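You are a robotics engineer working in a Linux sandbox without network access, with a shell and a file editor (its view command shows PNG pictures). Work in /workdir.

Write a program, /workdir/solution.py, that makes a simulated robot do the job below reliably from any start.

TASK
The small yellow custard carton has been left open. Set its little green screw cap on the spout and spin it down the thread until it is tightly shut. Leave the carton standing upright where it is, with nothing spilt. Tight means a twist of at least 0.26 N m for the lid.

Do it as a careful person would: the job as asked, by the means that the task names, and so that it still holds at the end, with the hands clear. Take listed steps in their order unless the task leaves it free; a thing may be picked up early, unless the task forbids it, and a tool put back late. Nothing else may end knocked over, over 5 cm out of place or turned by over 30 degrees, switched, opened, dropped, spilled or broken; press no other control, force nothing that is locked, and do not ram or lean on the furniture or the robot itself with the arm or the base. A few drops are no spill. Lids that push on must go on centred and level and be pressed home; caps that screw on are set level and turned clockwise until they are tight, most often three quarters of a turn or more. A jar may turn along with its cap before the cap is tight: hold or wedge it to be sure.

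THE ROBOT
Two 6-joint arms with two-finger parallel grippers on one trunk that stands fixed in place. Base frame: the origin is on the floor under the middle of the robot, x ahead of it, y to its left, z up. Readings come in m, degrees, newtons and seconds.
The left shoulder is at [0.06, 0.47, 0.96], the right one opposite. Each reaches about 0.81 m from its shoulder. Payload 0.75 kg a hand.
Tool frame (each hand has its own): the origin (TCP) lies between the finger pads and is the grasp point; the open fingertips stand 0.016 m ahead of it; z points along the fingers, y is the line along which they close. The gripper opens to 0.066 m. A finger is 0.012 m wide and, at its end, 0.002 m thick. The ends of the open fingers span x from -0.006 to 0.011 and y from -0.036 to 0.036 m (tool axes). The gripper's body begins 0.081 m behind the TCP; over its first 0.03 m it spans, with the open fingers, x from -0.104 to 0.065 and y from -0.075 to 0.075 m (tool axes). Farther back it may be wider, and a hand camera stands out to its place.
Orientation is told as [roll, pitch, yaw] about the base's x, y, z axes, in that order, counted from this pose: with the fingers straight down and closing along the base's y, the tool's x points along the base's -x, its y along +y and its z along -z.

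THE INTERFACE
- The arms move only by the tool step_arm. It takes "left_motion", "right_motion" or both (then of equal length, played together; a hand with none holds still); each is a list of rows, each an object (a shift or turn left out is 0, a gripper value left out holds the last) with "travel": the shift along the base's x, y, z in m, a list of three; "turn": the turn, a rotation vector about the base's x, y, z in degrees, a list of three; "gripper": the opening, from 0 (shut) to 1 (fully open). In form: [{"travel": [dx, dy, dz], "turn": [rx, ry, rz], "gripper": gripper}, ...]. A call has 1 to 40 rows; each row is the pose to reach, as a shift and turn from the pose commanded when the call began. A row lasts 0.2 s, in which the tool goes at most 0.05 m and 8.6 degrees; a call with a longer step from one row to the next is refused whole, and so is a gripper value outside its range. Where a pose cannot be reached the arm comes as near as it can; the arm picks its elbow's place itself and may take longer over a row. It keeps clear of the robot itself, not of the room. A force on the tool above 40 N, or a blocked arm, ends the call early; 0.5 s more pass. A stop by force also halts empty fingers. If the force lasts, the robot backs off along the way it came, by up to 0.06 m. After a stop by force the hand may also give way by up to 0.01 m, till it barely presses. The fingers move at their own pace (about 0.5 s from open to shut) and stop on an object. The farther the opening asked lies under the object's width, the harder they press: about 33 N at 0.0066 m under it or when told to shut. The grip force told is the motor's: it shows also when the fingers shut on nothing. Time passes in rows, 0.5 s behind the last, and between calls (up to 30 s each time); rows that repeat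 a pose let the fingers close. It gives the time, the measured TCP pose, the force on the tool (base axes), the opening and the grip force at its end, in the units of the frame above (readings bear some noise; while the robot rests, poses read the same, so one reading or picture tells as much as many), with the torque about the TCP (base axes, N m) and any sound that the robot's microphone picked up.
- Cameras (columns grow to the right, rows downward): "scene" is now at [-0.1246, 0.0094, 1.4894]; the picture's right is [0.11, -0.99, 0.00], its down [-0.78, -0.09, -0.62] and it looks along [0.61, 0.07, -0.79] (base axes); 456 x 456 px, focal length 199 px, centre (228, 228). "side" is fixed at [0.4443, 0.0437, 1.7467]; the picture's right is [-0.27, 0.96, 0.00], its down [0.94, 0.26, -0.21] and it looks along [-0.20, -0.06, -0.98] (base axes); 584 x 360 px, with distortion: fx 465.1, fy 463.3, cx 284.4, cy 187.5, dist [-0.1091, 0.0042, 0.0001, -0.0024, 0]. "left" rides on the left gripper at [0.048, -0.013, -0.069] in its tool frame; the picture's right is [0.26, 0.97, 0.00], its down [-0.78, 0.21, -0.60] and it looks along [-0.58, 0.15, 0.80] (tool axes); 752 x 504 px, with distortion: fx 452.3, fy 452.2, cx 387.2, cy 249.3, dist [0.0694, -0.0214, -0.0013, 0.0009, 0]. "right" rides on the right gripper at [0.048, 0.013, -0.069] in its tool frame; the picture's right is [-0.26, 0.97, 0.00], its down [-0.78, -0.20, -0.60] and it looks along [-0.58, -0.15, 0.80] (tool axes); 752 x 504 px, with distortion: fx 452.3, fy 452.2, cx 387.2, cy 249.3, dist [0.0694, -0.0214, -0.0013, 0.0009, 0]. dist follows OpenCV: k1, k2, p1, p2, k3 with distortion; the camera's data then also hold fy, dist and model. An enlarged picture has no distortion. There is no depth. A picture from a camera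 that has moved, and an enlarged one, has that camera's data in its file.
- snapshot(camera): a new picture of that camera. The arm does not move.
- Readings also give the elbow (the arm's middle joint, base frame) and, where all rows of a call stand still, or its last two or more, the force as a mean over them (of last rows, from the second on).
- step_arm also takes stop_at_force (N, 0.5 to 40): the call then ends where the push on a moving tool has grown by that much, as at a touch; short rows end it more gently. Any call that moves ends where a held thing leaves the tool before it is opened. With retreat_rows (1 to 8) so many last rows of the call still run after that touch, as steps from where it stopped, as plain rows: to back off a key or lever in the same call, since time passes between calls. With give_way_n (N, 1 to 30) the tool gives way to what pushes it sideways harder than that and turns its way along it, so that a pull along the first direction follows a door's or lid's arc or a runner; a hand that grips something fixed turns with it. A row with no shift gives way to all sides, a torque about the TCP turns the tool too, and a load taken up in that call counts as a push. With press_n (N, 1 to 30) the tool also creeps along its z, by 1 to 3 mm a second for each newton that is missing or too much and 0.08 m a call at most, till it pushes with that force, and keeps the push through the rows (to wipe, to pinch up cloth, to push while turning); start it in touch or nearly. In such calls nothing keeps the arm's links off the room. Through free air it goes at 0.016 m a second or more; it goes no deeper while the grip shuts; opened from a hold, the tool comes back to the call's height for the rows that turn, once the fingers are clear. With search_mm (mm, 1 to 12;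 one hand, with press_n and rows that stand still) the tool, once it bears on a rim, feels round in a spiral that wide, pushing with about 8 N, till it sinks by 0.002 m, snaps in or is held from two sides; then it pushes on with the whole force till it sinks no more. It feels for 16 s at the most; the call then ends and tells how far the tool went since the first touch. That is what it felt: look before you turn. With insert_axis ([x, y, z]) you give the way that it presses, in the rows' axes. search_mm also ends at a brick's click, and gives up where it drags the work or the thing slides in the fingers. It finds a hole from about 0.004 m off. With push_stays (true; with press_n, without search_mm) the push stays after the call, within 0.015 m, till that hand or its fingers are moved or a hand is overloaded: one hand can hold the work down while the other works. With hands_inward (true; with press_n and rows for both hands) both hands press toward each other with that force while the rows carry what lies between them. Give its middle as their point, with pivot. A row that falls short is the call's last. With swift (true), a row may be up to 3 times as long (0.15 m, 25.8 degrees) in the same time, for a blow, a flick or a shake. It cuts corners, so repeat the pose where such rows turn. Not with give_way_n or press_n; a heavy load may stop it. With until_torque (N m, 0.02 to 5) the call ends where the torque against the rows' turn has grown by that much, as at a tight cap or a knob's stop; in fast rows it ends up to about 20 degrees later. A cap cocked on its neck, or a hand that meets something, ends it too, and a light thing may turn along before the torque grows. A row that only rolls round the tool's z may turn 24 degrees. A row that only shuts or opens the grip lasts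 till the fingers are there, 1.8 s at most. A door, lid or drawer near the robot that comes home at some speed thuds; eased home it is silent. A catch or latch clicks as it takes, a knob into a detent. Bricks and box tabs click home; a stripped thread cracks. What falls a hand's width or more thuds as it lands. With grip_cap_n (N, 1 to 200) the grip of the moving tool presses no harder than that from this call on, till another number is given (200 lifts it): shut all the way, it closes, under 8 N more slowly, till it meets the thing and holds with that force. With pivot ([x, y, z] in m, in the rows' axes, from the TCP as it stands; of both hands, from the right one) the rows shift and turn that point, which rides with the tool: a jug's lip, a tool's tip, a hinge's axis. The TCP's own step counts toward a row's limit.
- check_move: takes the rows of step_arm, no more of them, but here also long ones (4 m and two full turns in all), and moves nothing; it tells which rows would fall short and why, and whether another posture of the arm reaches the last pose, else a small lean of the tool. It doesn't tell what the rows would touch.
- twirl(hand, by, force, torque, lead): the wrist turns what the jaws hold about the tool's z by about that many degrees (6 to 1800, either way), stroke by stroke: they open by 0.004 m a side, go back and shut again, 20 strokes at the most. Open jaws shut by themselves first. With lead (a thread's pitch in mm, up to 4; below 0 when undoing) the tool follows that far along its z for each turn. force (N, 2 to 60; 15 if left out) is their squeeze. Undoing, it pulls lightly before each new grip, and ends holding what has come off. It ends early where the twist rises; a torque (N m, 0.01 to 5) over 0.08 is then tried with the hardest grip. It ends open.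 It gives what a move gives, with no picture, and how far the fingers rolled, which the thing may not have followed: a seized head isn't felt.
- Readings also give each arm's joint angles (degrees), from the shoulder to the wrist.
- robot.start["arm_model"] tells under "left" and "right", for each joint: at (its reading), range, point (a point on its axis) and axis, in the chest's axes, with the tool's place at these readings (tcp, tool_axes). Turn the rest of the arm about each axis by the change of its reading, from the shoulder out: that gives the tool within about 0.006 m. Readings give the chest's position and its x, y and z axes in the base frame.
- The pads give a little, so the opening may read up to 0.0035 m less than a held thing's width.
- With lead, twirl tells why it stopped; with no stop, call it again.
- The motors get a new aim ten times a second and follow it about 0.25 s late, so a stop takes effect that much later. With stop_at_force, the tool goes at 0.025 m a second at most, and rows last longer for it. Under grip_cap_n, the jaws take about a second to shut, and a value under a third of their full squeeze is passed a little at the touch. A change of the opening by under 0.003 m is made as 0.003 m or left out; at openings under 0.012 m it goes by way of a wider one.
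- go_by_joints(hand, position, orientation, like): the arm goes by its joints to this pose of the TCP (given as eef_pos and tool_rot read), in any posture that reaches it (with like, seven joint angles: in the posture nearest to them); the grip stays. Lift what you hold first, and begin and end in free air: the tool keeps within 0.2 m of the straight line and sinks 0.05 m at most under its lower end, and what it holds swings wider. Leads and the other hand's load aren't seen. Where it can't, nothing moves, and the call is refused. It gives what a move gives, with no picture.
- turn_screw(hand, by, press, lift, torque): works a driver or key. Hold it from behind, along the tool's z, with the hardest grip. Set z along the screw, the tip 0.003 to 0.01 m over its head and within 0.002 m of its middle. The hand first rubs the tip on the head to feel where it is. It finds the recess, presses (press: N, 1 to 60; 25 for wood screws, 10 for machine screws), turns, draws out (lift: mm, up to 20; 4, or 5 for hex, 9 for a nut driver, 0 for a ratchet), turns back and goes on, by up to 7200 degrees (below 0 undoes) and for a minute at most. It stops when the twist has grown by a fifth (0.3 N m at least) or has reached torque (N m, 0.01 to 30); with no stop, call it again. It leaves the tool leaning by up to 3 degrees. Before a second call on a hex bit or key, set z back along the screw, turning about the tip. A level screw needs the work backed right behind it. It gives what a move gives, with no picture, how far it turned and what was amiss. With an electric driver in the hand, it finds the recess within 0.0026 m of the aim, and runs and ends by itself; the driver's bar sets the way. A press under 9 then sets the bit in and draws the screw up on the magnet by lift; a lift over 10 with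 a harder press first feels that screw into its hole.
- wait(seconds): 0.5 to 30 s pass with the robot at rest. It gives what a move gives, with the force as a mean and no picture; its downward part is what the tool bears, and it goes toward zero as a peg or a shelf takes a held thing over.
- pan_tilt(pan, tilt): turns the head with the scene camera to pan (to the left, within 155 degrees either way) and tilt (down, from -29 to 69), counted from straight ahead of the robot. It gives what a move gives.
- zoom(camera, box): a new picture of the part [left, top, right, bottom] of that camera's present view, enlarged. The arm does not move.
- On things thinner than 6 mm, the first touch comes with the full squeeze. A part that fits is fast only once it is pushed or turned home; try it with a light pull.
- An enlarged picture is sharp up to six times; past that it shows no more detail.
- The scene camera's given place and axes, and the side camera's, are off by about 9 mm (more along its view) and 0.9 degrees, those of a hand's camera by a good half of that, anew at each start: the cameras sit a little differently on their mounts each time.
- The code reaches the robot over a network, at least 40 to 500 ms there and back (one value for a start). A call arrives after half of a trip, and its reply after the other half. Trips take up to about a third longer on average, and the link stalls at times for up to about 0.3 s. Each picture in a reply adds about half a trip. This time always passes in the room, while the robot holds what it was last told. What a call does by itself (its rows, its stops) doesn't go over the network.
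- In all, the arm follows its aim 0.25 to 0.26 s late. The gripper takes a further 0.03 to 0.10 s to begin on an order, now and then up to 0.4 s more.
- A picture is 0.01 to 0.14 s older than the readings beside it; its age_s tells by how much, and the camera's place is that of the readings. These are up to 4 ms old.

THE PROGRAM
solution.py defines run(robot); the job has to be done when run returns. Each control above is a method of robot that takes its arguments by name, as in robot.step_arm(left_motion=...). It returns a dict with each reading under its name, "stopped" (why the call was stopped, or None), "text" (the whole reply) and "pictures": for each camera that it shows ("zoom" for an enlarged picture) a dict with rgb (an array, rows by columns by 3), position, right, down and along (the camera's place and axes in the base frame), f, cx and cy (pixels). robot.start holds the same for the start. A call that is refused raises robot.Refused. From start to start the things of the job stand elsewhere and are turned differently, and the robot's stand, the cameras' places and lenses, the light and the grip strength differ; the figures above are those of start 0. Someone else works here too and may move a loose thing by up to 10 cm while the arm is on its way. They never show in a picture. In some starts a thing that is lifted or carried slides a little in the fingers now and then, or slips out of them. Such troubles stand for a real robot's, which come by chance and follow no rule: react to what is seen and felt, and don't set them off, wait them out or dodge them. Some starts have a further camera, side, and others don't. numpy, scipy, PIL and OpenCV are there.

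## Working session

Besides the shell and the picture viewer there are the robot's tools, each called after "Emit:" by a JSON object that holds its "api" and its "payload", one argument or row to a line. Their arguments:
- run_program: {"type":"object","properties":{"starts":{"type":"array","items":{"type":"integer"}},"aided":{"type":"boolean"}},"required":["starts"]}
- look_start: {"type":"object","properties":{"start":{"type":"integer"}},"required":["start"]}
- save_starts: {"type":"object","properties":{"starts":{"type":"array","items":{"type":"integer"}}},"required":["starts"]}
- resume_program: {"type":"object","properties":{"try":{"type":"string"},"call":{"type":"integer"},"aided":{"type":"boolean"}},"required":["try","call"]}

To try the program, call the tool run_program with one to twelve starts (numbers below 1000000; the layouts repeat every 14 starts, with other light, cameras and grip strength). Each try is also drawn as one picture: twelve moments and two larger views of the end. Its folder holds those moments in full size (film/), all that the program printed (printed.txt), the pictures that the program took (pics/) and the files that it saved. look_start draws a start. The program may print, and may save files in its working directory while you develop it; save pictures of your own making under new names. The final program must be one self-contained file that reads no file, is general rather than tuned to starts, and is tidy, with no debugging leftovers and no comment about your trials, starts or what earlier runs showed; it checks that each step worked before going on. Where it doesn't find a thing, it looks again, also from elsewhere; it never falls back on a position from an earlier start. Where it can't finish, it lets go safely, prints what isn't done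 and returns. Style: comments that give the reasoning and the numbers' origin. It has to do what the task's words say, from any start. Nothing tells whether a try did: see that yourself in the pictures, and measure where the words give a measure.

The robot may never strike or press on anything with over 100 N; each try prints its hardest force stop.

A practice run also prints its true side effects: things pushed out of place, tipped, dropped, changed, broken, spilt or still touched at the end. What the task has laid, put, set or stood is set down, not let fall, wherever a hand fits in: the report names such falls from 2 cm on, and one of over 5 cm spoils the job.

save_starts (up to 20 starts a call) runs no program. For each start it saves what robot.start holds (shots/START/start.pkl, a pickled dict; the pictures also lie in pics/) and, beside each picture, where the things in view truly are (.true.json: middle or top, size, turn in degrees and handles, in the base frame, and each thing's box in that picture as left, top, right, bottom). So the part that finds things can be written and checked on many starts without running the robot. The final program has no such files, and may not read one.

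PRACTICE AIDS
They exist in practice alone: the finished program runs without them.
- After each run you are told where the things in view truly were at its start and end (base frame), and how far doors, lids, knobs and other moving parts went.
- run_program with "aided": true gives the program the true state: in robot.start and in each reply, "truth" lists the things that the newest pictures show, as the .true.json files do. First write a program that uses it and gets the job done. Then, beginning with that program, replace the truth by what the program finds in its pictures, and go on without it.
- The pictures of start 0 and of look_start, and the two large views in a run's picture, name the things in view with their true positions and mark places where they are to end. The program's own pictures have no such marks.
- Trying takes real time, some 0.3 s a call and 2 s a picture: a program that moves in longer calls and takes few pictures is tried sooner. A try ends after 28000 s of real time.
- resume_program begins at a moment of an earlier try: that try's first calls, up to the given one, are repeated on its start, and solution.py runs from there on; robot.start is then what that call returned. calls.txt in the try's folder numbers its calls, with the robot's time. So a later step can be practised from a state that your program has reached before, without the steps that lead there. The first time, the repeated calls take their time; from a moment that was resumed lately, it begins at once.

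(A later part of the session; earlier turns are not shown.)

Emit:
{"api": "run_program", "payload": {
  "starts": [8,1,10,9],
  "aided": true
}}

```text
start 8: the program ran to its end; ended at 512 s after 355 calls; force stops 0; side effects: passata carton was pushed out of place; picture: runs/020_start8/film.png
truly, at the start (base frame, m): custard carton middle [0.426, 0.192, 0.956], turned -173.0 degrees; lid middle [0.41, -0.1, 0.895], turned 90.0 degrees; mug middle [0.61, 0.182, 1.294], turned -129.0 degrees; mug middle [0.609, 0.013, 1.294], turned -122.0 degrees; mug middle [0.613, 0.345, 1.294], turned -120.0 degrees; fruit bowl middle [0.55, 0.45, 0.932], turned 90.0 degrees; soup bowl middle [0.665, -0.157, 1.281], turned -89.0 degrees; apple middle [0.66, -0.05, 0.92], turned 140.0 degrees; apple middle [0.66, -0.15, 0.923], turned -170.0 degrees; apple middle [0.66, 0.05, 0.92], turned 90.0 degrees
truly, at the end (base frame, m): custard carton middle [0.477, 0.276, 0.956], turned 142.0 degrees; lid middle [0.477, 0.276, 1.021], turned 175.0 degrees; fruit bowl middle [0.56, 0.456, 0.932], turned 98.0 degrees; mug middle [0.613, 0.345, 1.294], turned -120.0 degrees; soup bowl middle [0.668, -0.358, 1.281], turned -90.0 degrees; dresser top drawer middle [0.482, -0.342, 0.739], slid to 0.0 (shut 0.0, open 0.3); mug middle [0.61, 0.182, 1.294], turned -129.0 degrees; cake plate middle [0.681, 0.573, 1.26], turned -81.0 degrees; cake plate middle [0.681, 0.573, 1.269], turned -58.0 degrees; cake plate middle [0.681, 0.573, 1.279], turned -35.0 degrees; apple middle [0.66, -0.25, 0.92], turned -120.0 degrees; cake plate middle [0.681, 0.573, 1.288], turned -12.0 degrees; cake plate middle [0.681, 0.573, 1.297], turned 11.0 degrees
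truly, parts that move: dresser top drawer slides from 0 (shut) to 300 (open) mm: 0 at the start, 0 to 0 on the way, 0 at the end; dresser third drawer slides from 0 (shut) to 300 (open) mm: 0 at the start, 0 to 0 on the way, 0 at the end
The cap sits 4.6 mm deep on the spout.
The cap is 5.7 mm deep, the twist -0.24 N m.
The cap is 6.2 mm deep, the twist -0.30 N m.
The cap is 6.5 mm deep, the twist -0.29 N m.
The cap is 6.9 mm deep, the twist -0.18 N m.
The cap is 7.2 mm deep, the twist -0.16 N m.
The cap is 7.3 mm deep, the twist -0.32 N m.
The cap is 7.3 mm deep, the twist -0.24 N m.
Trying again: the carton does not show to the holding hand.
The cap is 7.4 mm deep, the twist -0.26 N m.
The cap is 7.4 mm deep, the twist -0.25 N m.
The cap is 7.6 mm deep, the twist -0.30 N m.
The cap is 7.2 mm deep, the twist -0.35 N m.
The cap is 7.4 mm deep, the twist -0.24 N m.
The cap is 7.4 mm deep, the twist -0.19 N m.
The cap is 7.4 mm deep, the twist -0.20 N m.
The cap is 7.4 mm deep, the twist -0.29 N m.
The cap is 7.4 mm deep, the twist -0.25 N m.
The cap is 7.3 mm deep, the twist -0.25 N m.
The cap is 7.3 mm deep, the twist -0.25 N m.
The cap is 7.4 mm deep, the twist -0.10 N m.
The cap is 7.4 mm deep, the twist -0.13 N m.
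The cap is 7.4 mm deep, the twist -0.24 N m.
Trying again: the cap does not get tight.
The cap is on, but not known to be tight.

start 1: the program ran to its end; ended at 79 s after 57 calls; force stops 0; side effects: none; picture: runs/020_start1/film.png
truly, at the start (base frame, m): custard carton middle [0.527, -0.032, 0.956], turned 173.0 degrees; lid middle [0.46, -0.05, 0.895], turned 90.0 degrees; mug middle [0.659, 0.063, 1.294], turned -122.0 degrees; mug middle [0.66, 0.232, 1.294], turned -129.0 degrees
truly, at the end (base frame, m): custard carton middle [0.527, -0.032, 0.956], turned 173.0 degrees; fruit bowl middle [0.6, 0.5, 0.932], turned 90.0 degrees; mug middle [0.663, 0.395, 1.294], turned -120.0 degrees; mug middle [0.66, 0.232, 1.294], turned -129.0 degrees
truly, parts that move: dresser top drawer slides from 0 (shut) to 300 (open) mm: 0 at the start, 0 to 0 on the way, 0 at the end; dresser third drawer slides from 0 (shut) to 300 (open) mm: 0 at the start, 0 to 0 on the way, 0 at the end
The cap sits 4.7 mm deep on the spout.
Trying again: the cap does not show on the spout.
Trying again: the cap does not show on the spout.
The cap is on, but not known to be tight.

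start 10: the program ran to its end; ended at 341 s after 231 calls; force stops 0; side effects: none; picture: runs/020_start10/film.png
truly, at the start (base frame, m): custard carton middle [0.448, 0.122, 0.956], turned 57.0 degrees; lid middle [0.46, 0.0, 0.895], turned 90.0 degrees; mug middle [0.659, 0.113, 1.294], turned -122.0 degrees; mug middle [0.66, 0.281, 1.294], turned -129.0 degrees
truly, at the end (base frame, m): custard carton middle [0.448, 0.124, 0.956], turned 54.0 degrees; lid middle [0.448, 0.124, 1.021], turned 166.0 degrees; fruit bowl middle [0.6, 0.55, 0.932], turned 90.0 degrees; mug middle [0.663, 0.445, 1.294], turned -120.0 degrees; mug middle [0.66, 0.281, 1.294], turned -129.0 degrees
truly, parts that move: dresser top drawer slides from 0 (shut) to 300 (open) mm: 0 at the start, 0 to 0 on the way, 0 at the end; dresser third drawer slides from 0 (shut) to 300 (open) mm: 0 at the start, 0 to 0 on the way, 0 at the end
The cap sits 4.7 mm deep on the spout.
The cap is 5.4 mm deep, the twist -0.23 N m.
The cap is 6.4 mm deep, the twist -0.12 N m.
The cap is 6.9 mm deep, the twist -0.12 N m.
The cap is 7.5 mm deep, the twist 0.36 N m.
The cap is 7.5 mm deep, the twist 0.21 N m.
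The cap is 7.5 mm deep, the twist 0.14 N m.
The cap is 7.5 mm deep, the twist 0.19 N m.
The cap is 7.6 mm deep, the twist 0.18 N m.
The cap is 7.5 mm deep, the twist 0.17 N m.
The cap is 7.6 mm deep, the twist 0.29 N m.
The cap is 7.5 mm deep, the twist 0.30 N m.
The carton is tightly shut.

start 9: the program ran to its end; ended at 61 s after 44 calls; force stops 0; side effects: none; picture: runs/020_start9/film.png
truly, at the start (base frame, m): custard carton middle [0.544, 0.113, 0.956], turned -82.0 degrees; lid middle [0.41, 0.05, 0.895], turned 90.0 degrees; mug middle [0.609, 0.163, 1.294], turned -122.0 degrees; mug middle [0.61, 0.332, 1.294], turned -129.0 degrees; apple middle [0.66, 0.2, 0.92], turned 90.0 degrees; soup bowl middle [0.664, -0.007, 1.281], turned -89.0 degrees; mug middle [0.613, 0.495, 1.294], turned -120.0 degrees; apple middle [0.66, 0.1, 0.92], turned 140.0 degrees; apple middle [0.66, -0.1, 0.92], turned -120.0 degrees; soup bowl middle [0.668, -0.208, 1.281], turned -90.0 degrees; apple middle [0.66, 0.0, 0.923], turned -170.0 degrees
truly, at the end (base frame, m): custard carton middle [0.543, 0.113, 0.956], turned -82.0 degrees; mug middle [0.61, 0.332, 1.294], turned -129.0 degrees; mug middle [0.613, 0.495, 1.294], turned -120.0 degrees; fruit bowl middle [0.55, 0.6, 0.932], turned 90.0 degrees; lid middle [0.543, 0.113, 1.024], turned 159.0 degrees; mug middle [0.609, 0.163, 1.294], turned -122.0 degrees
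truly, parts that move: dresser top drawer slides from 0 (shut) to 300 (open) mm: 0 at the start, 0 to 0 on the way, 0 at the end; dresser third drawer slides from 0 (shut) to 300 (open) mm: 0 at the start, 0 to 0 on the way, 0 at the end
The cap sits 4.6 mm deep on the spout.
Trying again: the cap does not show on the spout.
Trying again: the cap does not show on the spout.
The cap is on, but not known to be tight.
```

```bash
cd /workdir; tail -14 runs/020_start1/trace.txt | cut -c1-150; echo; tail -12 runs/020_start9/trace.txt | cut -c1-150; echo; grep -E "== |locate_carton|R |follow" runs/020_start8/trace.txt | grep -v "gap 26.. eff \[[^]]*\] [^ ]* XX" | awk '$1>40 && $1<175' | cut -c1-160 | awk '!/follow/ || (++n%2)'
```

```text
48     yaw 172
49   R move [ 514.6  -25.8 1057.5] [ 3 57  0] err [-0.4  0.9  4.7]
50   R settle [ 519.3  -34.3 1054.1] [59 57  0] err [ 0.5 -0.5  1.2]
51     locate_capped q0.20 [ 524.1  -25.3 1014.9] [-0.7  0.4]  depth 4.2 lid [ 527  -32 1024] y107 t0 cus [527 -32 956] y173 t0
52     locate_capped q0.20 [ 524.1  -25.4 1014.9] [-0.7  0.4]  depth 4.3 lid [ 527  -32 1024] y107 t0 cus [527 -32 956] y173 t0
52 >>> Trying again: the cap does not show on the spout.
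52 == turn_cap 59.0 4.0 55 5
53   R settle [ 517.9  -32.9 1053.3] [62 57 -4] err [-0.9  0.9  0.4]
54     locate_capped q0.23 [ 523.9  -24.9 1015.5] [-1.   0.5]  depth 4.2 lid [ 527  -32 1024] y107 t0 cus [527 -32 956] y173 t0
55     locate_capped q0.23 [ 523.9  -25.  1015.5] [-0.9  0.4]  depth 4.2 lid [ 527  -32 1024] y107 t0 cus [527 -32 956] y173 t0
55 >>> Trying again: the cap does not show on the spout.
56   R move [ 493.7  -67.3 1083.4] [63 57 -4] err [-1.5  1.   3. ]
57   R move [ 297.2 -422.8 1128. ] [20 26 -1] err [-2.8 -2.8  8. ]
57 >>> The cap is on, but not known to be tight.

37   L settle [ 540.   115.6 1052.2] [-56  54   6] err [-0.4 -0.2 -2. ]
38     locate_capped q0.10 [ 543.2   96.9 1015.8] [-3.  -2.6]  depth 0.2 lid [ 543  113 1024] y159 t0 cus [543 113 956] y-82 t0
39     locate_capped q0.03 [ 538.2  103.2 1008.3] [-1.2 -2.7]  depth 7.5 lid [ 543  113 1024] y159 t0 cus [543 113 956] y-82 t0
39 >>> Trying again: the cap does not show on the spout.
39 == turn_cap 4.0 -51.0 55 5
40   L settle [ 540.3  115.5 1055.4] [-58  55   8] err [-0.1 -0.3  1.2]
41     locate_capped q0.14 [ 538.2  109.5 1022.5] [ 1.3 -3.6]  depth 8.5 lid [ 543  113 1024] y159 t0 cus [543 113 956] y-82 t0
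42     locate_capped q0.00 [ 540.6  100.1 1006.9] [-0.6 -4.5]  depth -0.0 lid [ 543  113 1024] y159 t0 cus [543 113 956] y-82 t0
42 >>> Trying again: the cap does not show on the spout.
43   L move [ 510.9  143.5 1088.8] [-59  55   8] err [-2.  -2.6  4.8]
44   L move [ 298.3  423.7 1128.9] [-20  26   0] err [-1.7  3.7  8.9]
44 >>> The cap is on, but not known to be tight.

48   L follow [ 425.7  196.7 1037.6] [-73  36  -1] gap 26.1 eff [-0.3  5.6  1.   0.4  0.5] 0.20 lid [ 426  192 1024] y56 t1 cus [425 192 957] y-174 t1
53 == turn_cap -17.0 -72.0 35 5
61   L follow [ 423.4  199.6 1039.7] [-72  35  -1] gap 26.1 eff [-0.3  3.4  0.7  0.4  0.5] 0.25 lid [ 424  195 1023] y0 t1 cus [423 195 957] y180 t1
66 == turn_cap -17.0 -72.0 35 5
74   L follow [ 424.   199.8 1037.7] [-71  37  -2] gap 26.1 eff [-0.1  4.3  0.8  0.4  0.5] 0.24 lid [ 424  195 1023] y-55 t2 cus [423 195 957] y177 t1
79 == turn_cap -17.0 -72.0 35 5
88   L follow [ 422.9  198.4 1038.3] [-72  36  -2] gap 26.1 eff [-0.4  4.5  0.6  0.3  0.5] 0.15 lid [ 423  195 1022] y-111 t1 cus [422 195 957] y175 t1
93 == turn_cap -17.0 -72.0 35 5
99   L follow [ 423.6  202.5 1035.9] [-72  36   0] gap 26.1 eff [0.9 4.8 0.6 0.4 0.6] 0.13 lid [ 424  199 1022] y-166 t2 cus [423 200 957] y156 t1
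104 == turn_cap -17.0 -72.0 35 5
112   L follow [ 424.5  207.  1035.2] [-72  36   0] gap 26.1 eff [0.3 3.8 0.4 0.4 0.9] 0.26 lid [ 425  205 1021] y137 t1 cus [425 205 957] y103 t0
117 == turn_cap -16.0 -71.0 35 5
130   L follow [ 429.5  209.9 1035. ] [-72  36   0] gap 26.1 eff [0.  4.7 0.6 0.4 0.6] 0.20 lid [ 430  207 1021] y82 t1 cus [429 207 957] y47 t0
135 == hold_carton 48.0
138   R grip [ 294.7 -424.8 1130.9] [20 26  1] gap 66.1 eff [-0.4 -0.  -1.6  0.1  0.4] -0.02 lid [ 429  207 1021] y82 t0 cus [429 207 956] y47 t0
139   R go_by_joints [ 307.9   66.  1068.4] [55 87 -6] gap 66.1 eff [ 0.7  2.3 -1.5  0.1 -0.4] 0.06 lid [ 429  207 1021] y82 t0 cus [429 207 956] y47 t0
141   R settle [ 342.5  105.7 1010.7] [46 88  2] err [ 1.3  0.5 -0.7]
142     locate_carton q0.32 [ 440.2  218.3 1097. ] [1.4 2. ] yaw -132  lid [ 429  207 1021] y82 t0 cus [429 207 956] y47 t0
142 == turn_cap -1.0 -71.0 35 5
159   L follow [ 433.   213.8 1037. ] [-71  36   0] gap 26.1 eff [0.4 3.5 0.3 0.3 0.9] 0.21 lid [ 434  210 1021] y11 t1 cus [434 210 957] y-23 t0
164 == turn_cap 0.0 -70.0 35 5
172   L follow [ 438.4  217.3 1035.6] [-70  38   0] gap 26.1 eff [0.3 4.1 0.7 0.4 0.7] 0.21 lid [ 439  213 1021] y-60 t1 cus [439 213 957] y-94 t0
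```

```bash
cd /workdir && ls && wc -l src/* && cat src/1_see.py
```

```text
__pycache__
an1.py
an10.py
an11.py
an12.py
an13.py
an14.py
an15.py
an16.py
an17.py
an18.py
an19.py
an2.py
an3.py
an4.py
an5.py
an6.py
an7.py
an8.py
an9.py
build.sh
e1.py
e2.py
exp.sh
exp014.py
lib.py
pics
proto.py
replay.py
runs
sheet.py
shots
show.py
solution.py
src
start0
state.pkl
state10.pkl
state7.pkl
state9.pkl
t_plan.py
v
vis.py
vis_old.py
  417 src/1_see.py
  181 src/2_arm.py
  153 src/3_plan.py
  427 src/4_job.py
   73 src/9_dev.py
 1251 total
"""Screw the green cap onto the open custard carton.

The head camera finds carton and cap. One hand sets the cap on the spout under its own
camera and screws it down in strokes, while the other holds the carton against the twist.
The spout lies beyond the reach of an upright tool, so the turning hand leans, and each
stroke is an arc of the whole hand about the spout.

Lengths are in metres and angles in degrees, unless a name says otherwise.
"""
from collections import namedtuple

import cv2
import numpy as np
from scipy.ndimage import map_coordinates
from scipy.optimize import least_squares
from scipy.spatial.transform import Rotation


class Trouble(Exception):
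    """A step did not work out."""


# ---------------------------------------------------------------- geometry

UP = np.array([0.0, 0.0, 1.0])
FINGERS_DOWN = np.diag([-1.0, 1.0, -1.0])  # the tool's axes when it reads [0, 0, 0]
norm = np.linalg.norm


def unit(v):
    return np.asarray(v, float) / norm(v)


def level(heading):
    """The level direction with this heading."""
    return np.array([np.cos(np.radians(heading)), np.sin(np.radians(heading)), 0.0])


def heading_of(v):
    return np.degrees(np.arctan2(v[1], v[0]))


def wrap(angle, period=360):
    return (angle + period / 2) % period - period / 2


def turn(vector):
    return cv2.Rodrigues(np.radians(vector))[0]


def turn_vector(R):
    return Rotation.from_matrix(R).as_rotvec(degrees=True)


def angle_between(a, b):
    return np.degrees(np.arctan2(norm(np.cross(a, b)), a @ b))


def swing(a, b):
    """The shortest turn that takes direction a to direction b."""
    axis = np.cross(a, b)
    return turn(axis / max(norm(axis), 1e-12) * angle_between(a, b))


def upright(axis=UP, yaw=0.0):
    """The axes (columns) of a thing that stands along axis and is turned by yaw."""
    return swing(UP, axis) @ turn(yaw * UP)


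def orient(heading, lean, axis=UP):
    """Tool axes with the fingers leaning from straight down toward heading.

    They close level, and the camera hangs on the low side, from where it sees under the cap.
    """
    return upright(axis, heading) @ turn([0.0, -lean, 0.0]) @ FINGERS_DOWN


# ---------------------------------------------------------------- shapes
# All sizes were measured in enlarged hand-camera pictures. An outline is a list of marks on
# the edges that an eye (given in the thing's own axes) sees: point, tangent, kind of edge.
# The tangents run anticlockwise round the dark, green or yellow side of their edge.

DARK, GREEN, YELLOW, SHARP = range(4)
# Mixes of red, green and blue that rise from such a side to whatever lies behind it.
MIXES = np.array([[0.33, 0.33, 0.33], [1, -0.5, 0], [0.5, -1, 1]], np.float32)

# Height and radius along the cap's wall and rounded shoulder, from its lower rim.
CAP_PROFILE = np.array([(0.0, 0.01354), (0.00799, 0.01338), (0.00922, 0.01323),
                        (0.01021, 0.01279), (0.01079, 0.01216), (0.01089, 0.01174)])
CAP_RADIUS, CAP_HEIGHT = CAP_PROFILE[0, 1], CAP_PROFILE[-1, 0]
# Spout and carton are told from the middle of the spout's rim.
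BORE, RIM, NECK_FOOT, NECK_HEIGHT = 0.00958, 0.0110, 0.01069, 0.01004
FLANGE, FLANGE_THICKNESS = 0.01629, 0.00106
CARTON_HEIGHT = 0.133
CARTON_HALF = np.array([0.0355, 0.022, 0.061])
CARTON_MIDDLE = (CARTON_HALF[2] - CARTON_HEIGHT) * UP
# How far the cap's rim lies under the spout's: set on the thread, and screwed down.
SEATED, DOWN = 0.0046, 0.0074
PITCH = 0.004
# The fingertips' edge is 10 mm long; this is its middle, in tool axes.
TIP = np.array([0.003, 0.0, 0.016])
# A finger's span in x, and in y from its pad, at two places along z; 0.5 mm is added all round.
FINGER_HULL = (((-0.0025, 0.0085), (-0.0005, 0.002), 0.0165), ((-0.013, 0.015), (0.002, 0.0155), -0.016))

CIRCLE = np.array([level(a) for a in range(0, 360, 6)])
AROUND = np.cross(UP, CIRCLE)


def marks(points, tangents, kind):
    return np.c_[points, np.broadcast_to(tangents, np.shape(points)), np.full(len(points), kind)]


def in_sight(eye, outline, radius, low, high):
    """The marks that a cylinder about the z axis does not hide."""
    points = outline[:, :3]
    rays = (eye - points) / norm(eye - points, axis=1)[:, None]
    way = points[:, None] + np.linspace(0.001, 0.05, 50)[:, None] * rays[:, None]
    inside = (norm(way[..., :2], axis=2) < radius) & (way[..., 2] > low) & (way[..., 2] < high)
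    return outline[~inside.any(1)]


def flanks(eye, radius, low, high, kind):
    """The two straight edges of a cylinder about the z axis."""
    half = np.degrees(np.arccos(min(1.0, radius / norm(eye[:2]))))
    heights = np.outer(np.linspace(low, high, 6), UP)
    return np.concatenate([marks(radius * level(heading_of(eye) + side * half) + heights,
                                 side * UP, kind) for side in (1, -1)])


def cap_outline(eye):
    """The lower rim on the near side, and on the far side where the sight grazes the shoulder."""
    wall = CAP_PROFILE[:, 1, None] * CIRCLE[:, None] + np.outer(CAP_PROFILE[:, 0], UP)
    outward = ((eye - wall) * CIRCLE[:, None]).sum(2)
    grazed = np.arctan2(eye[2] - wall[..., 2], -outward).argmin(1)
    points = wall[np.arange(len(wall)), np.where(outward[:, 0] > 0, 0, grazed)]
    return np.r_[marks(points, AROUND, GREEN), flanks(eye, 0.01346, 0.0015, 0.008, GREEN)]


def spout_outline(eye):
    def ring(radius, height, kind=SHARP):
        return marks(radius * CIRCLE + height * UP, AROUND, kind)

    near = CIRCLE @ level(heading_of(eye))
    return np.r_[ring(BORE, 0, DARK), ring(RIM, 0), ring(NECK_FOOT, -NECK_HEIGHT)[near > 0.25],
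                 in_sight(eye, ring(FLANGE, -NECK_HEIGHT), RIM + 0.001, -NECK_HEIGHT, 0.001),
                 ring(FLANGE, -NECK_HEIGHT - FLANGE_THICKNESS)[near > 0.6],
                 flanks(eye, (RIM + NECK_FOOT) / 2, 0.001 - NECK_HEIGHT, -0.001, SHARP)]


def capped_outline(depth):
    """The cap, and what shows of the spout when the cap sits that deep on it."""
    def outline(eye):
        spout = spout_outline(eye - depth * UP)
        spout[:, 2] += depth
        below = in_sight(eye, spout[spout[:, 2] < 0], CAP_RADIUS + 0.0003, 0, CAP_HEIGHT)
        return np.r_[cap_outline(eye), below]
    return outline


def carton_outline(eye):
    faces = [side * axis for axis in np.eye(3) for side in (1, -1)]
    seen = [(eye - CARTON_MIDDLE - face * CARTON_HALF) @ face > 0 for face in faces]
    edges = []
    for face in np.array(faces)[seen]:
        for neighbour, both in zip(faces, seen):
            along = np.cross(face, neighbour)
            if along.any() and not (both and along.sum() < 0):
                steps = np.linspace(-0.92, 0.92, int(abs(along @ CARTON_HALF) / 0.0025))
                points = CARTON_MIDDLE + (face + neighbour + np.outer(steps, along)) * CARTON_HALF
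                edges.append(marks(points, along, SHARP if both else YELLOW))
    return np.concatenate(edges)


def carton_top_outline(eye):
    outline = carton_outline(eye)
    return outline[outline[:, 2] > CARTON_MIDDLE[2] + CARTON_HALF[2] - 1e-6]


def finger_outline(gap):
    """The last 16 mm of both fingers, which flare from the tips' edge, in tool axes."""
    near, far = TIP + [0.005, gap / 2, 0], TIP + [-0.005, gap / 2, 0]
    outer = near + [0, 0.00145, 0]
    lines = ((far + [-0.0053, 0.0013, -0.016], far), (far, near),
             (outer, outer + [0.0033, 0.0067, -0.016]))
    steps = np.linspace(0.15, 0.85, 10)
    outline = np.concatenate([marks((a + np.outer(steps, b - a)) * [1, side, 1],
                                    -side * unit(b - a) * [1, side, 1], DARK)
                              for side in (1, -1) for a, b in lines])
    return lambda eye: outline


# ---------------------------------------------------------------- seeing

class Fit(namedtuple('Fit', 'quality place axes')):
    """A thing's pose. Its quality is the share of the outline's marks that meet an edge."""

    @property
    def axis(self):
        return self.axes[:, 2]

    @property
    def yaw(self):
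        return heading_of(self.axes[:, 0])


def quality_of(fit):
    return fit.quality


def slopes(image, blur):
    return np.gradient(cv2.GaussianBlur(image, (0, 0), blur), axis=(1, 0))


def edge_response(kind, gx, gy, nx, ny):
    """How well the edge (gx, gy) in a picture agrees with a mark whose normal is (nx, ny)."""
    if kind == SHARP:  # no side is known, so such edges are kept at twice their angle
        nx, ny = nx * nx - ny * ny, 2 * nx * ny
    return gx * nx + gy * ny - (0.6 if kind == SHARP else 1.0) * np.abs(gx * ny - gy * nx)


class View:
    """A picture without distortion, its camera, and the fitting of outlines to its edges."""

    def __init__(self, picture, shift=0.0):
        self.f, self.centre = float(picture['f']), np.array([picture['cx'], picture['cy']], float)
        self.eye = np.array(picture['position'], float) + shift
        self.axes = np.array([picture['right'], picture['down'], picture['along']], float)
        rgb = np.asarray(picture['rgb'])
        self.size = np.array(rgb.shape[1::-1])
        if picture.get('dist') is not None:
            lens, plain = (np.array([[self.f, 0, self.centre[0]], [0, fy, self.centre[1]], [0, 0, 1]])
                           for fy in (picture.get('fy', self.f), self.f))
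            maps = cv2.initUndistortRectifyMap(lens, np.array(picture['dist'], float), None, plain,
                                               rgb.shape[1::-1], cv2.CV_32FC1)
            rgb = cv2.remap(rgb, *maps, cv2.INTER_LINEAR, borderMode=cv2.BORDER_REPLICATE)
        self.rgb = rgb.astype(np.float32)
        self.hidden = np.zeros(rgb.shape[:2], np.uint8)
        self.shrunk = {}

        gx, gy = slopes(self.rgb, 1.2)
        light = cv2.blur(self.rgb.mean(2), (41, 41)) + 15
        self.edges = [(gx @ mix / light, gy @ mix / light) for mix in MIXES]
        # The glossy carton mirrors the white spout, but softly. A real edge is steeper when
        # looked at finely than widely; the median slope stands for the camera's grain.
        xx, yy, xy = (gx * gx).sum(2), (gy * gy).sum(2), (gx * gy).sum(2)
        fine = np.sqrt(xx + yy) + 1e-6
        wide = np.sqrt(sum((g * g).sum(2) for g in slopes(self.rgb, 3.5)))
        sharp = np.maximum(fine - 1.2 * wide, 0) / max(np.median(fine), 0.3)
        weight = 0.05 * sharp ** 2 / (sharp ** 2 + 2.25) * (1 + 0.02 * sharp) / fine ** 2
        self.edges.append((weight * (xx - yy), weight * 2 * xy))

    def project(self, points):
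        seen = (points - self.eye) @ self.axes.T
        return self.centre + self.f * seen[..., :2] / np.maximum(seen[..., 2:], 1e-3)

    def ray(self, pixel):
        return np.r_[(pixel - self.centre) / self.f, 1] @ self.axes

    def distance(self, point):
        return (point - self.eye) @ self.axes[2]

    def pixels_per_mm(self, point):
        return 1e-3 * self.f / max(self.distance(point), 0.02)

    def at_height(self, pixel, height):
        ray = self.ray(pixel)
        return self.eye + ray * (height - self.eye[2]) / min(ray[2], -1e-3)

    def hide(self, points):
        """Leave out the edges behind the convex thing that has these corners."""
        hull = cv2.convexHull(np.clip(self.project(points), -9999, 9999).astype(np.int32))
        cv2.fillConvexPoly(self.hidden, hull, 1)
        self.shrunk = {}

    def hide_cap(self, place, axis):
        hull = np.concatenate([(r + 0.0008) * CIRCLE + z * 1.07 * UP for z, r in CAP_PROFILE])
        self.hide(place + hull @ upright(axis).T)

    def hide_fingers(self, place, axes, gap):
        corners = np.array([(x, gap / 2 + y, z) for xs, ys, z in FINGER_HULL for x in xs for y in ys])
        for side in (1, -1):
            self.hide(place + corners * [1, side, 1] @ axes.T)

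    def lay_out(self, outline, place, axes):
        """An outline's marks, with their pixels and normals in the picture."""
        found = outline((self.eye - place) @ axes)
        pixels = self.project(place + found[:, :3] @ axes.T)
        along = self.project(place + (found[:, :3] + 1e-4 * found[:, 3:6]) @ axes.T) - pixels
        along /= norm(along, axis=1)[:, None] + 1e-9
        return found, pixels, np.c_[-along[:, 1], along[:, 0]]

    def search(self, outline, guess, axes, reach, depth_reach, grain):
        """The best place within reach across, and depth_reach along, the line of sight.

        The picture is shrunk to pixels of about grain (mm); each mark then votes for all the
        shifts that put it on an edge. Votes are capped, so one strong edge cannot win alone.
        """
        distance, scale = max(self.distance(guess), 0.02), self.pixels_per_mm(guess)
        shrink = min(1.0, 1 / (grain * scale))
        m = int(1e3 * reach * scale * shrink)
        pad = 2 * m + 2
        if (shrink, m) not in self.shrunk:
            self.shrunk[shrink, m] = [[np.pad(cv2.GaussianBlur(cv2.resize(
                g * (1 - self.hidden) / shrink, None, fx=shrink, fy=shrink,
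                interpolation=cv2.INTER_AREA), (0, 0), 0.9), pad) for g in pair]
                for pair in self.edges]
        best = Fit(-1.0, guess, axes)
        # Steps of 2 % in distance keep a thing's edges within about a shrunk pixel.
        steps = int(min(depth_reach / distance, 0.3) / 0.02)
        for farther in np.exp(0.02 * np.arange(-steps, steps + 1)):
            place = self.eye + (guess - self.eye) * farther
            found, pixels, normals = self.lay_out(outline, place, axes)
            votes = np.zeros((2 * m + 1, 2 * m + 1), np.float32)
            corners = np.round((pixels + 0.5) * shrink - 0.5).astype(int) + pad - m
            for (x, y), normal, kind in zip(corners, normals.astype(np.float32),
                                            found[:, 6].astype(int)):
                gx, gy = (g[y:y + 2 * m + 1, x:x + 2 * m + 1] for g in self.shrunk[shrink, m][kind])
                if min(x, y) >= 0 and gx.shape == votes.shape:
                    votes += np.clip(edge_response(kind, gx, gy, *normal), 0, 0.03)
            quality = votes.max() / (0.03 * len(found))
            if quality > best.quality:
                y, x = np.unravel_index(votes.argmax(), votes.shape)
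                pixel = self.project(place) + np.array([x - m, y - m]) / shrink
                best = Fit(quality, self.eye + self.ray(pixel) * distance * farther, axes)
        return best

    def nearest_edges(self, pixels, normals, kinds, width):
        """For each mark: the best edge within width (pixels), whether there is one, and
        whether the mark is in view at all."""
        offsets = np.arange(-width, width + 0.01, 0.5)
        across = pixels[:, None] + offsets[:, None] * normals[:, None]
        g = np.zeros(across.shape[:2])
        for kind in set(kinds.astype(int)):
            these = kinds == kind
            gx, gy = (map_coordinates(e, across[these].T[::-1], order=1).T for e in self.edges[kind])
            g[these] = edge_response(kind, gx, gy, normals[these, :1], normals[these, 1:])
        inner = g[:, 1:-1]
        peaks = (inner > g[:, :-2]) & (inner >= g[:, 2:]) & (inner > 0.012)
        i = (peaks * np.minimum(inner, 0.1) * (1 - 0.6 * np.abs(offsets[1:-1]) / width)).argmax(1) + 1
        before, top, after = (g[np.arange(len(g)), i + k] for k in (-1, 0, 1))
        offset = offsets[i] + 0.25 * (before - after) / np.minimum(before - 2 * top + after, -1e-6)
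        shown = ((pixels > width + 3) & (pixels < self.size - width - 3)).all(1)
        shown &= map_coordinates(self.hidden, pixels.T[::-1], order=0) == 0
        return pixels + offset[:, None] * normals, peaks.any(1) & shown, shown

    def refine(self, outline, place, axes, slack=5.0, widths=(1.2, 0.8, 0.5, 0.4)):
        """Fit a pose to the edges within ever narrower widths (mm) of the marks.

        slack tells by how many degrees the axes given may be off.
        """
        scale, turned = self.pixels_per_mm(place), np.zeros(3)
        for width in widths:
            found, pixels, normals = self.lay_out(outline, place, axes)
            edges, met, shown = self.nearest_edges(pixels, normals, found[:, 6],
                                                   max(2, round(width * scale)))

            def misses(x):
                points = place + 1e-3 * x[:3] + found[met, :3] @ (turn(x[3:]) @ axes).T
                miss = ((self.project(points) - edges[met]) * normals[met]).sum(1) / scale
                return np.r_[miss, (turned + x[3:]) * width / 4 / slack]

            best = least_squares(misses, np.zeros(6), loss='cauchy', max_nfev=20,
                                 f_scale=max(width / 5, 0.4 / scale))
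            place, axes = place + 1e-3 * best.x[:3], turn(best.x[3:]) @ axes
            turned = turned + best.x[3:]
        met[met] = np.abs(best.fun[:-3]) < max(0.4 * width, 0.6 / scale)
        # Cap and spout are judged apart, so that a clear cap cannot vouch for the spout.
        parts = [part for part in (found[:, 6] == GREEN, found[:, 6] != GREEN) if part.any()]
        return Fit(min(met[part].sum() / max(shown[part].sum(), 30) for part in parts), place, axes)

    def locate(self, outline, guess, axis, reach, slack=5.0):
        """The pose of a small round thing within reach of guess."""
        rough = self.search(outline, guess, upright(axis), reach, reach, 0.4)
        return max((self.refine(outline, place, rough.axes, slack) for place in (guess, rough.place)),
                   key=quality_of)

    def locate_carton(self, guess, yaws, reach, axis=UP):
        """The carton's pose. Its walls bulge and its corners are round, hence the wide bands."""
        rough = max((self.search(carton_outline, guess, upright(axis, yaw), reach, reach, 1.6)
                     for yaw in yaws), key=quality_of)
        return self.refine(carton_outline, rough.place, rough.axes, 4.0, (5, 3.5, 2.5, 2.5))

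    def locate_capped(self, guess, axis, reach):
        """The cap on the spout, and how deep it sits."""
        cap = self.locate(cap_outline, guess, axis, reach, 2.0)

        def fits(start, depths, widths):
            return [self.refine(capped_outline(d), start.place, start.axes, 3.0, widths)
                    for d in depths]

        depths = np.arange(0.0, DOWN + 0.0012, 0.0005)
        best, depth = max(zip(fits(cap, depths, (0.6, 0.4)), depths), key=lambda x: x[0].quality)
        depths = depth + np.linspace(-0.0004, 0.0004, 9)
        qualities = np.array([fit.quality for fit in fits(best, depths, (0.3,))])
        depth = np.average(depths, weights=np.maximum(qualities - qualities.max() + 0.08, 0))
        return fits(best, [depth], (0.3, 0.3))[0], depth

    def carton_yaw(self, rim, axis):
        """The heading (0 to 180) of the carton's length, from its top's edges round the spout."""
        yaws = np.arange(0, 180, 3)
        votes = np.array([self.search(carton_top_outline, rim, upright(axis, yaw), 0.001, 0, 0.8).quality
                          for yaw in yaws])
        offsets = wrap(yaws - yaws[votes.argmax()], 180)
        weights = np.maximum(votes - 0.7 * votes.max(), 0) * (np.abs(offsets) < 10) + 1e-12
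        return yaws[votes.argmax()] + np.average(offsets, weights=weights)

    def patches(self, kind):
        """Green or yellow patches as (middle pixel, area in pixels), the largest first."""
        r, g, b = np.moveaxis(cv2.GaussianBlur(self.rgb, (0, 0), 0.6), 2, 0)
        if kind == GREEN:
            mask = g - np.maximum(r, b) > 0.12 * (g + 15)
        else:  # unlike wood, yellow holds nearly as much green as red, and hardly any blue
            mask = (g - 0.5 * r - b > 0.04 * (g + 20)) & (r > 0.85 * g) & (g > 40)
        mask = cv2.morphologyEx(mask.astype(np.uint8), cv2.MORPH_CLOSE, np.ones((5, 5), np.uint8))
        _, _, stats, _ = cv2.connectedComponentsWithStats(mask)
        found = [(s[:2] + (s[2:4] - 1) / 2, s[4]) for s in stats[1:] if s[4] >= 6]
        return sorted(found, key=lambda patch: -patch[1])
```

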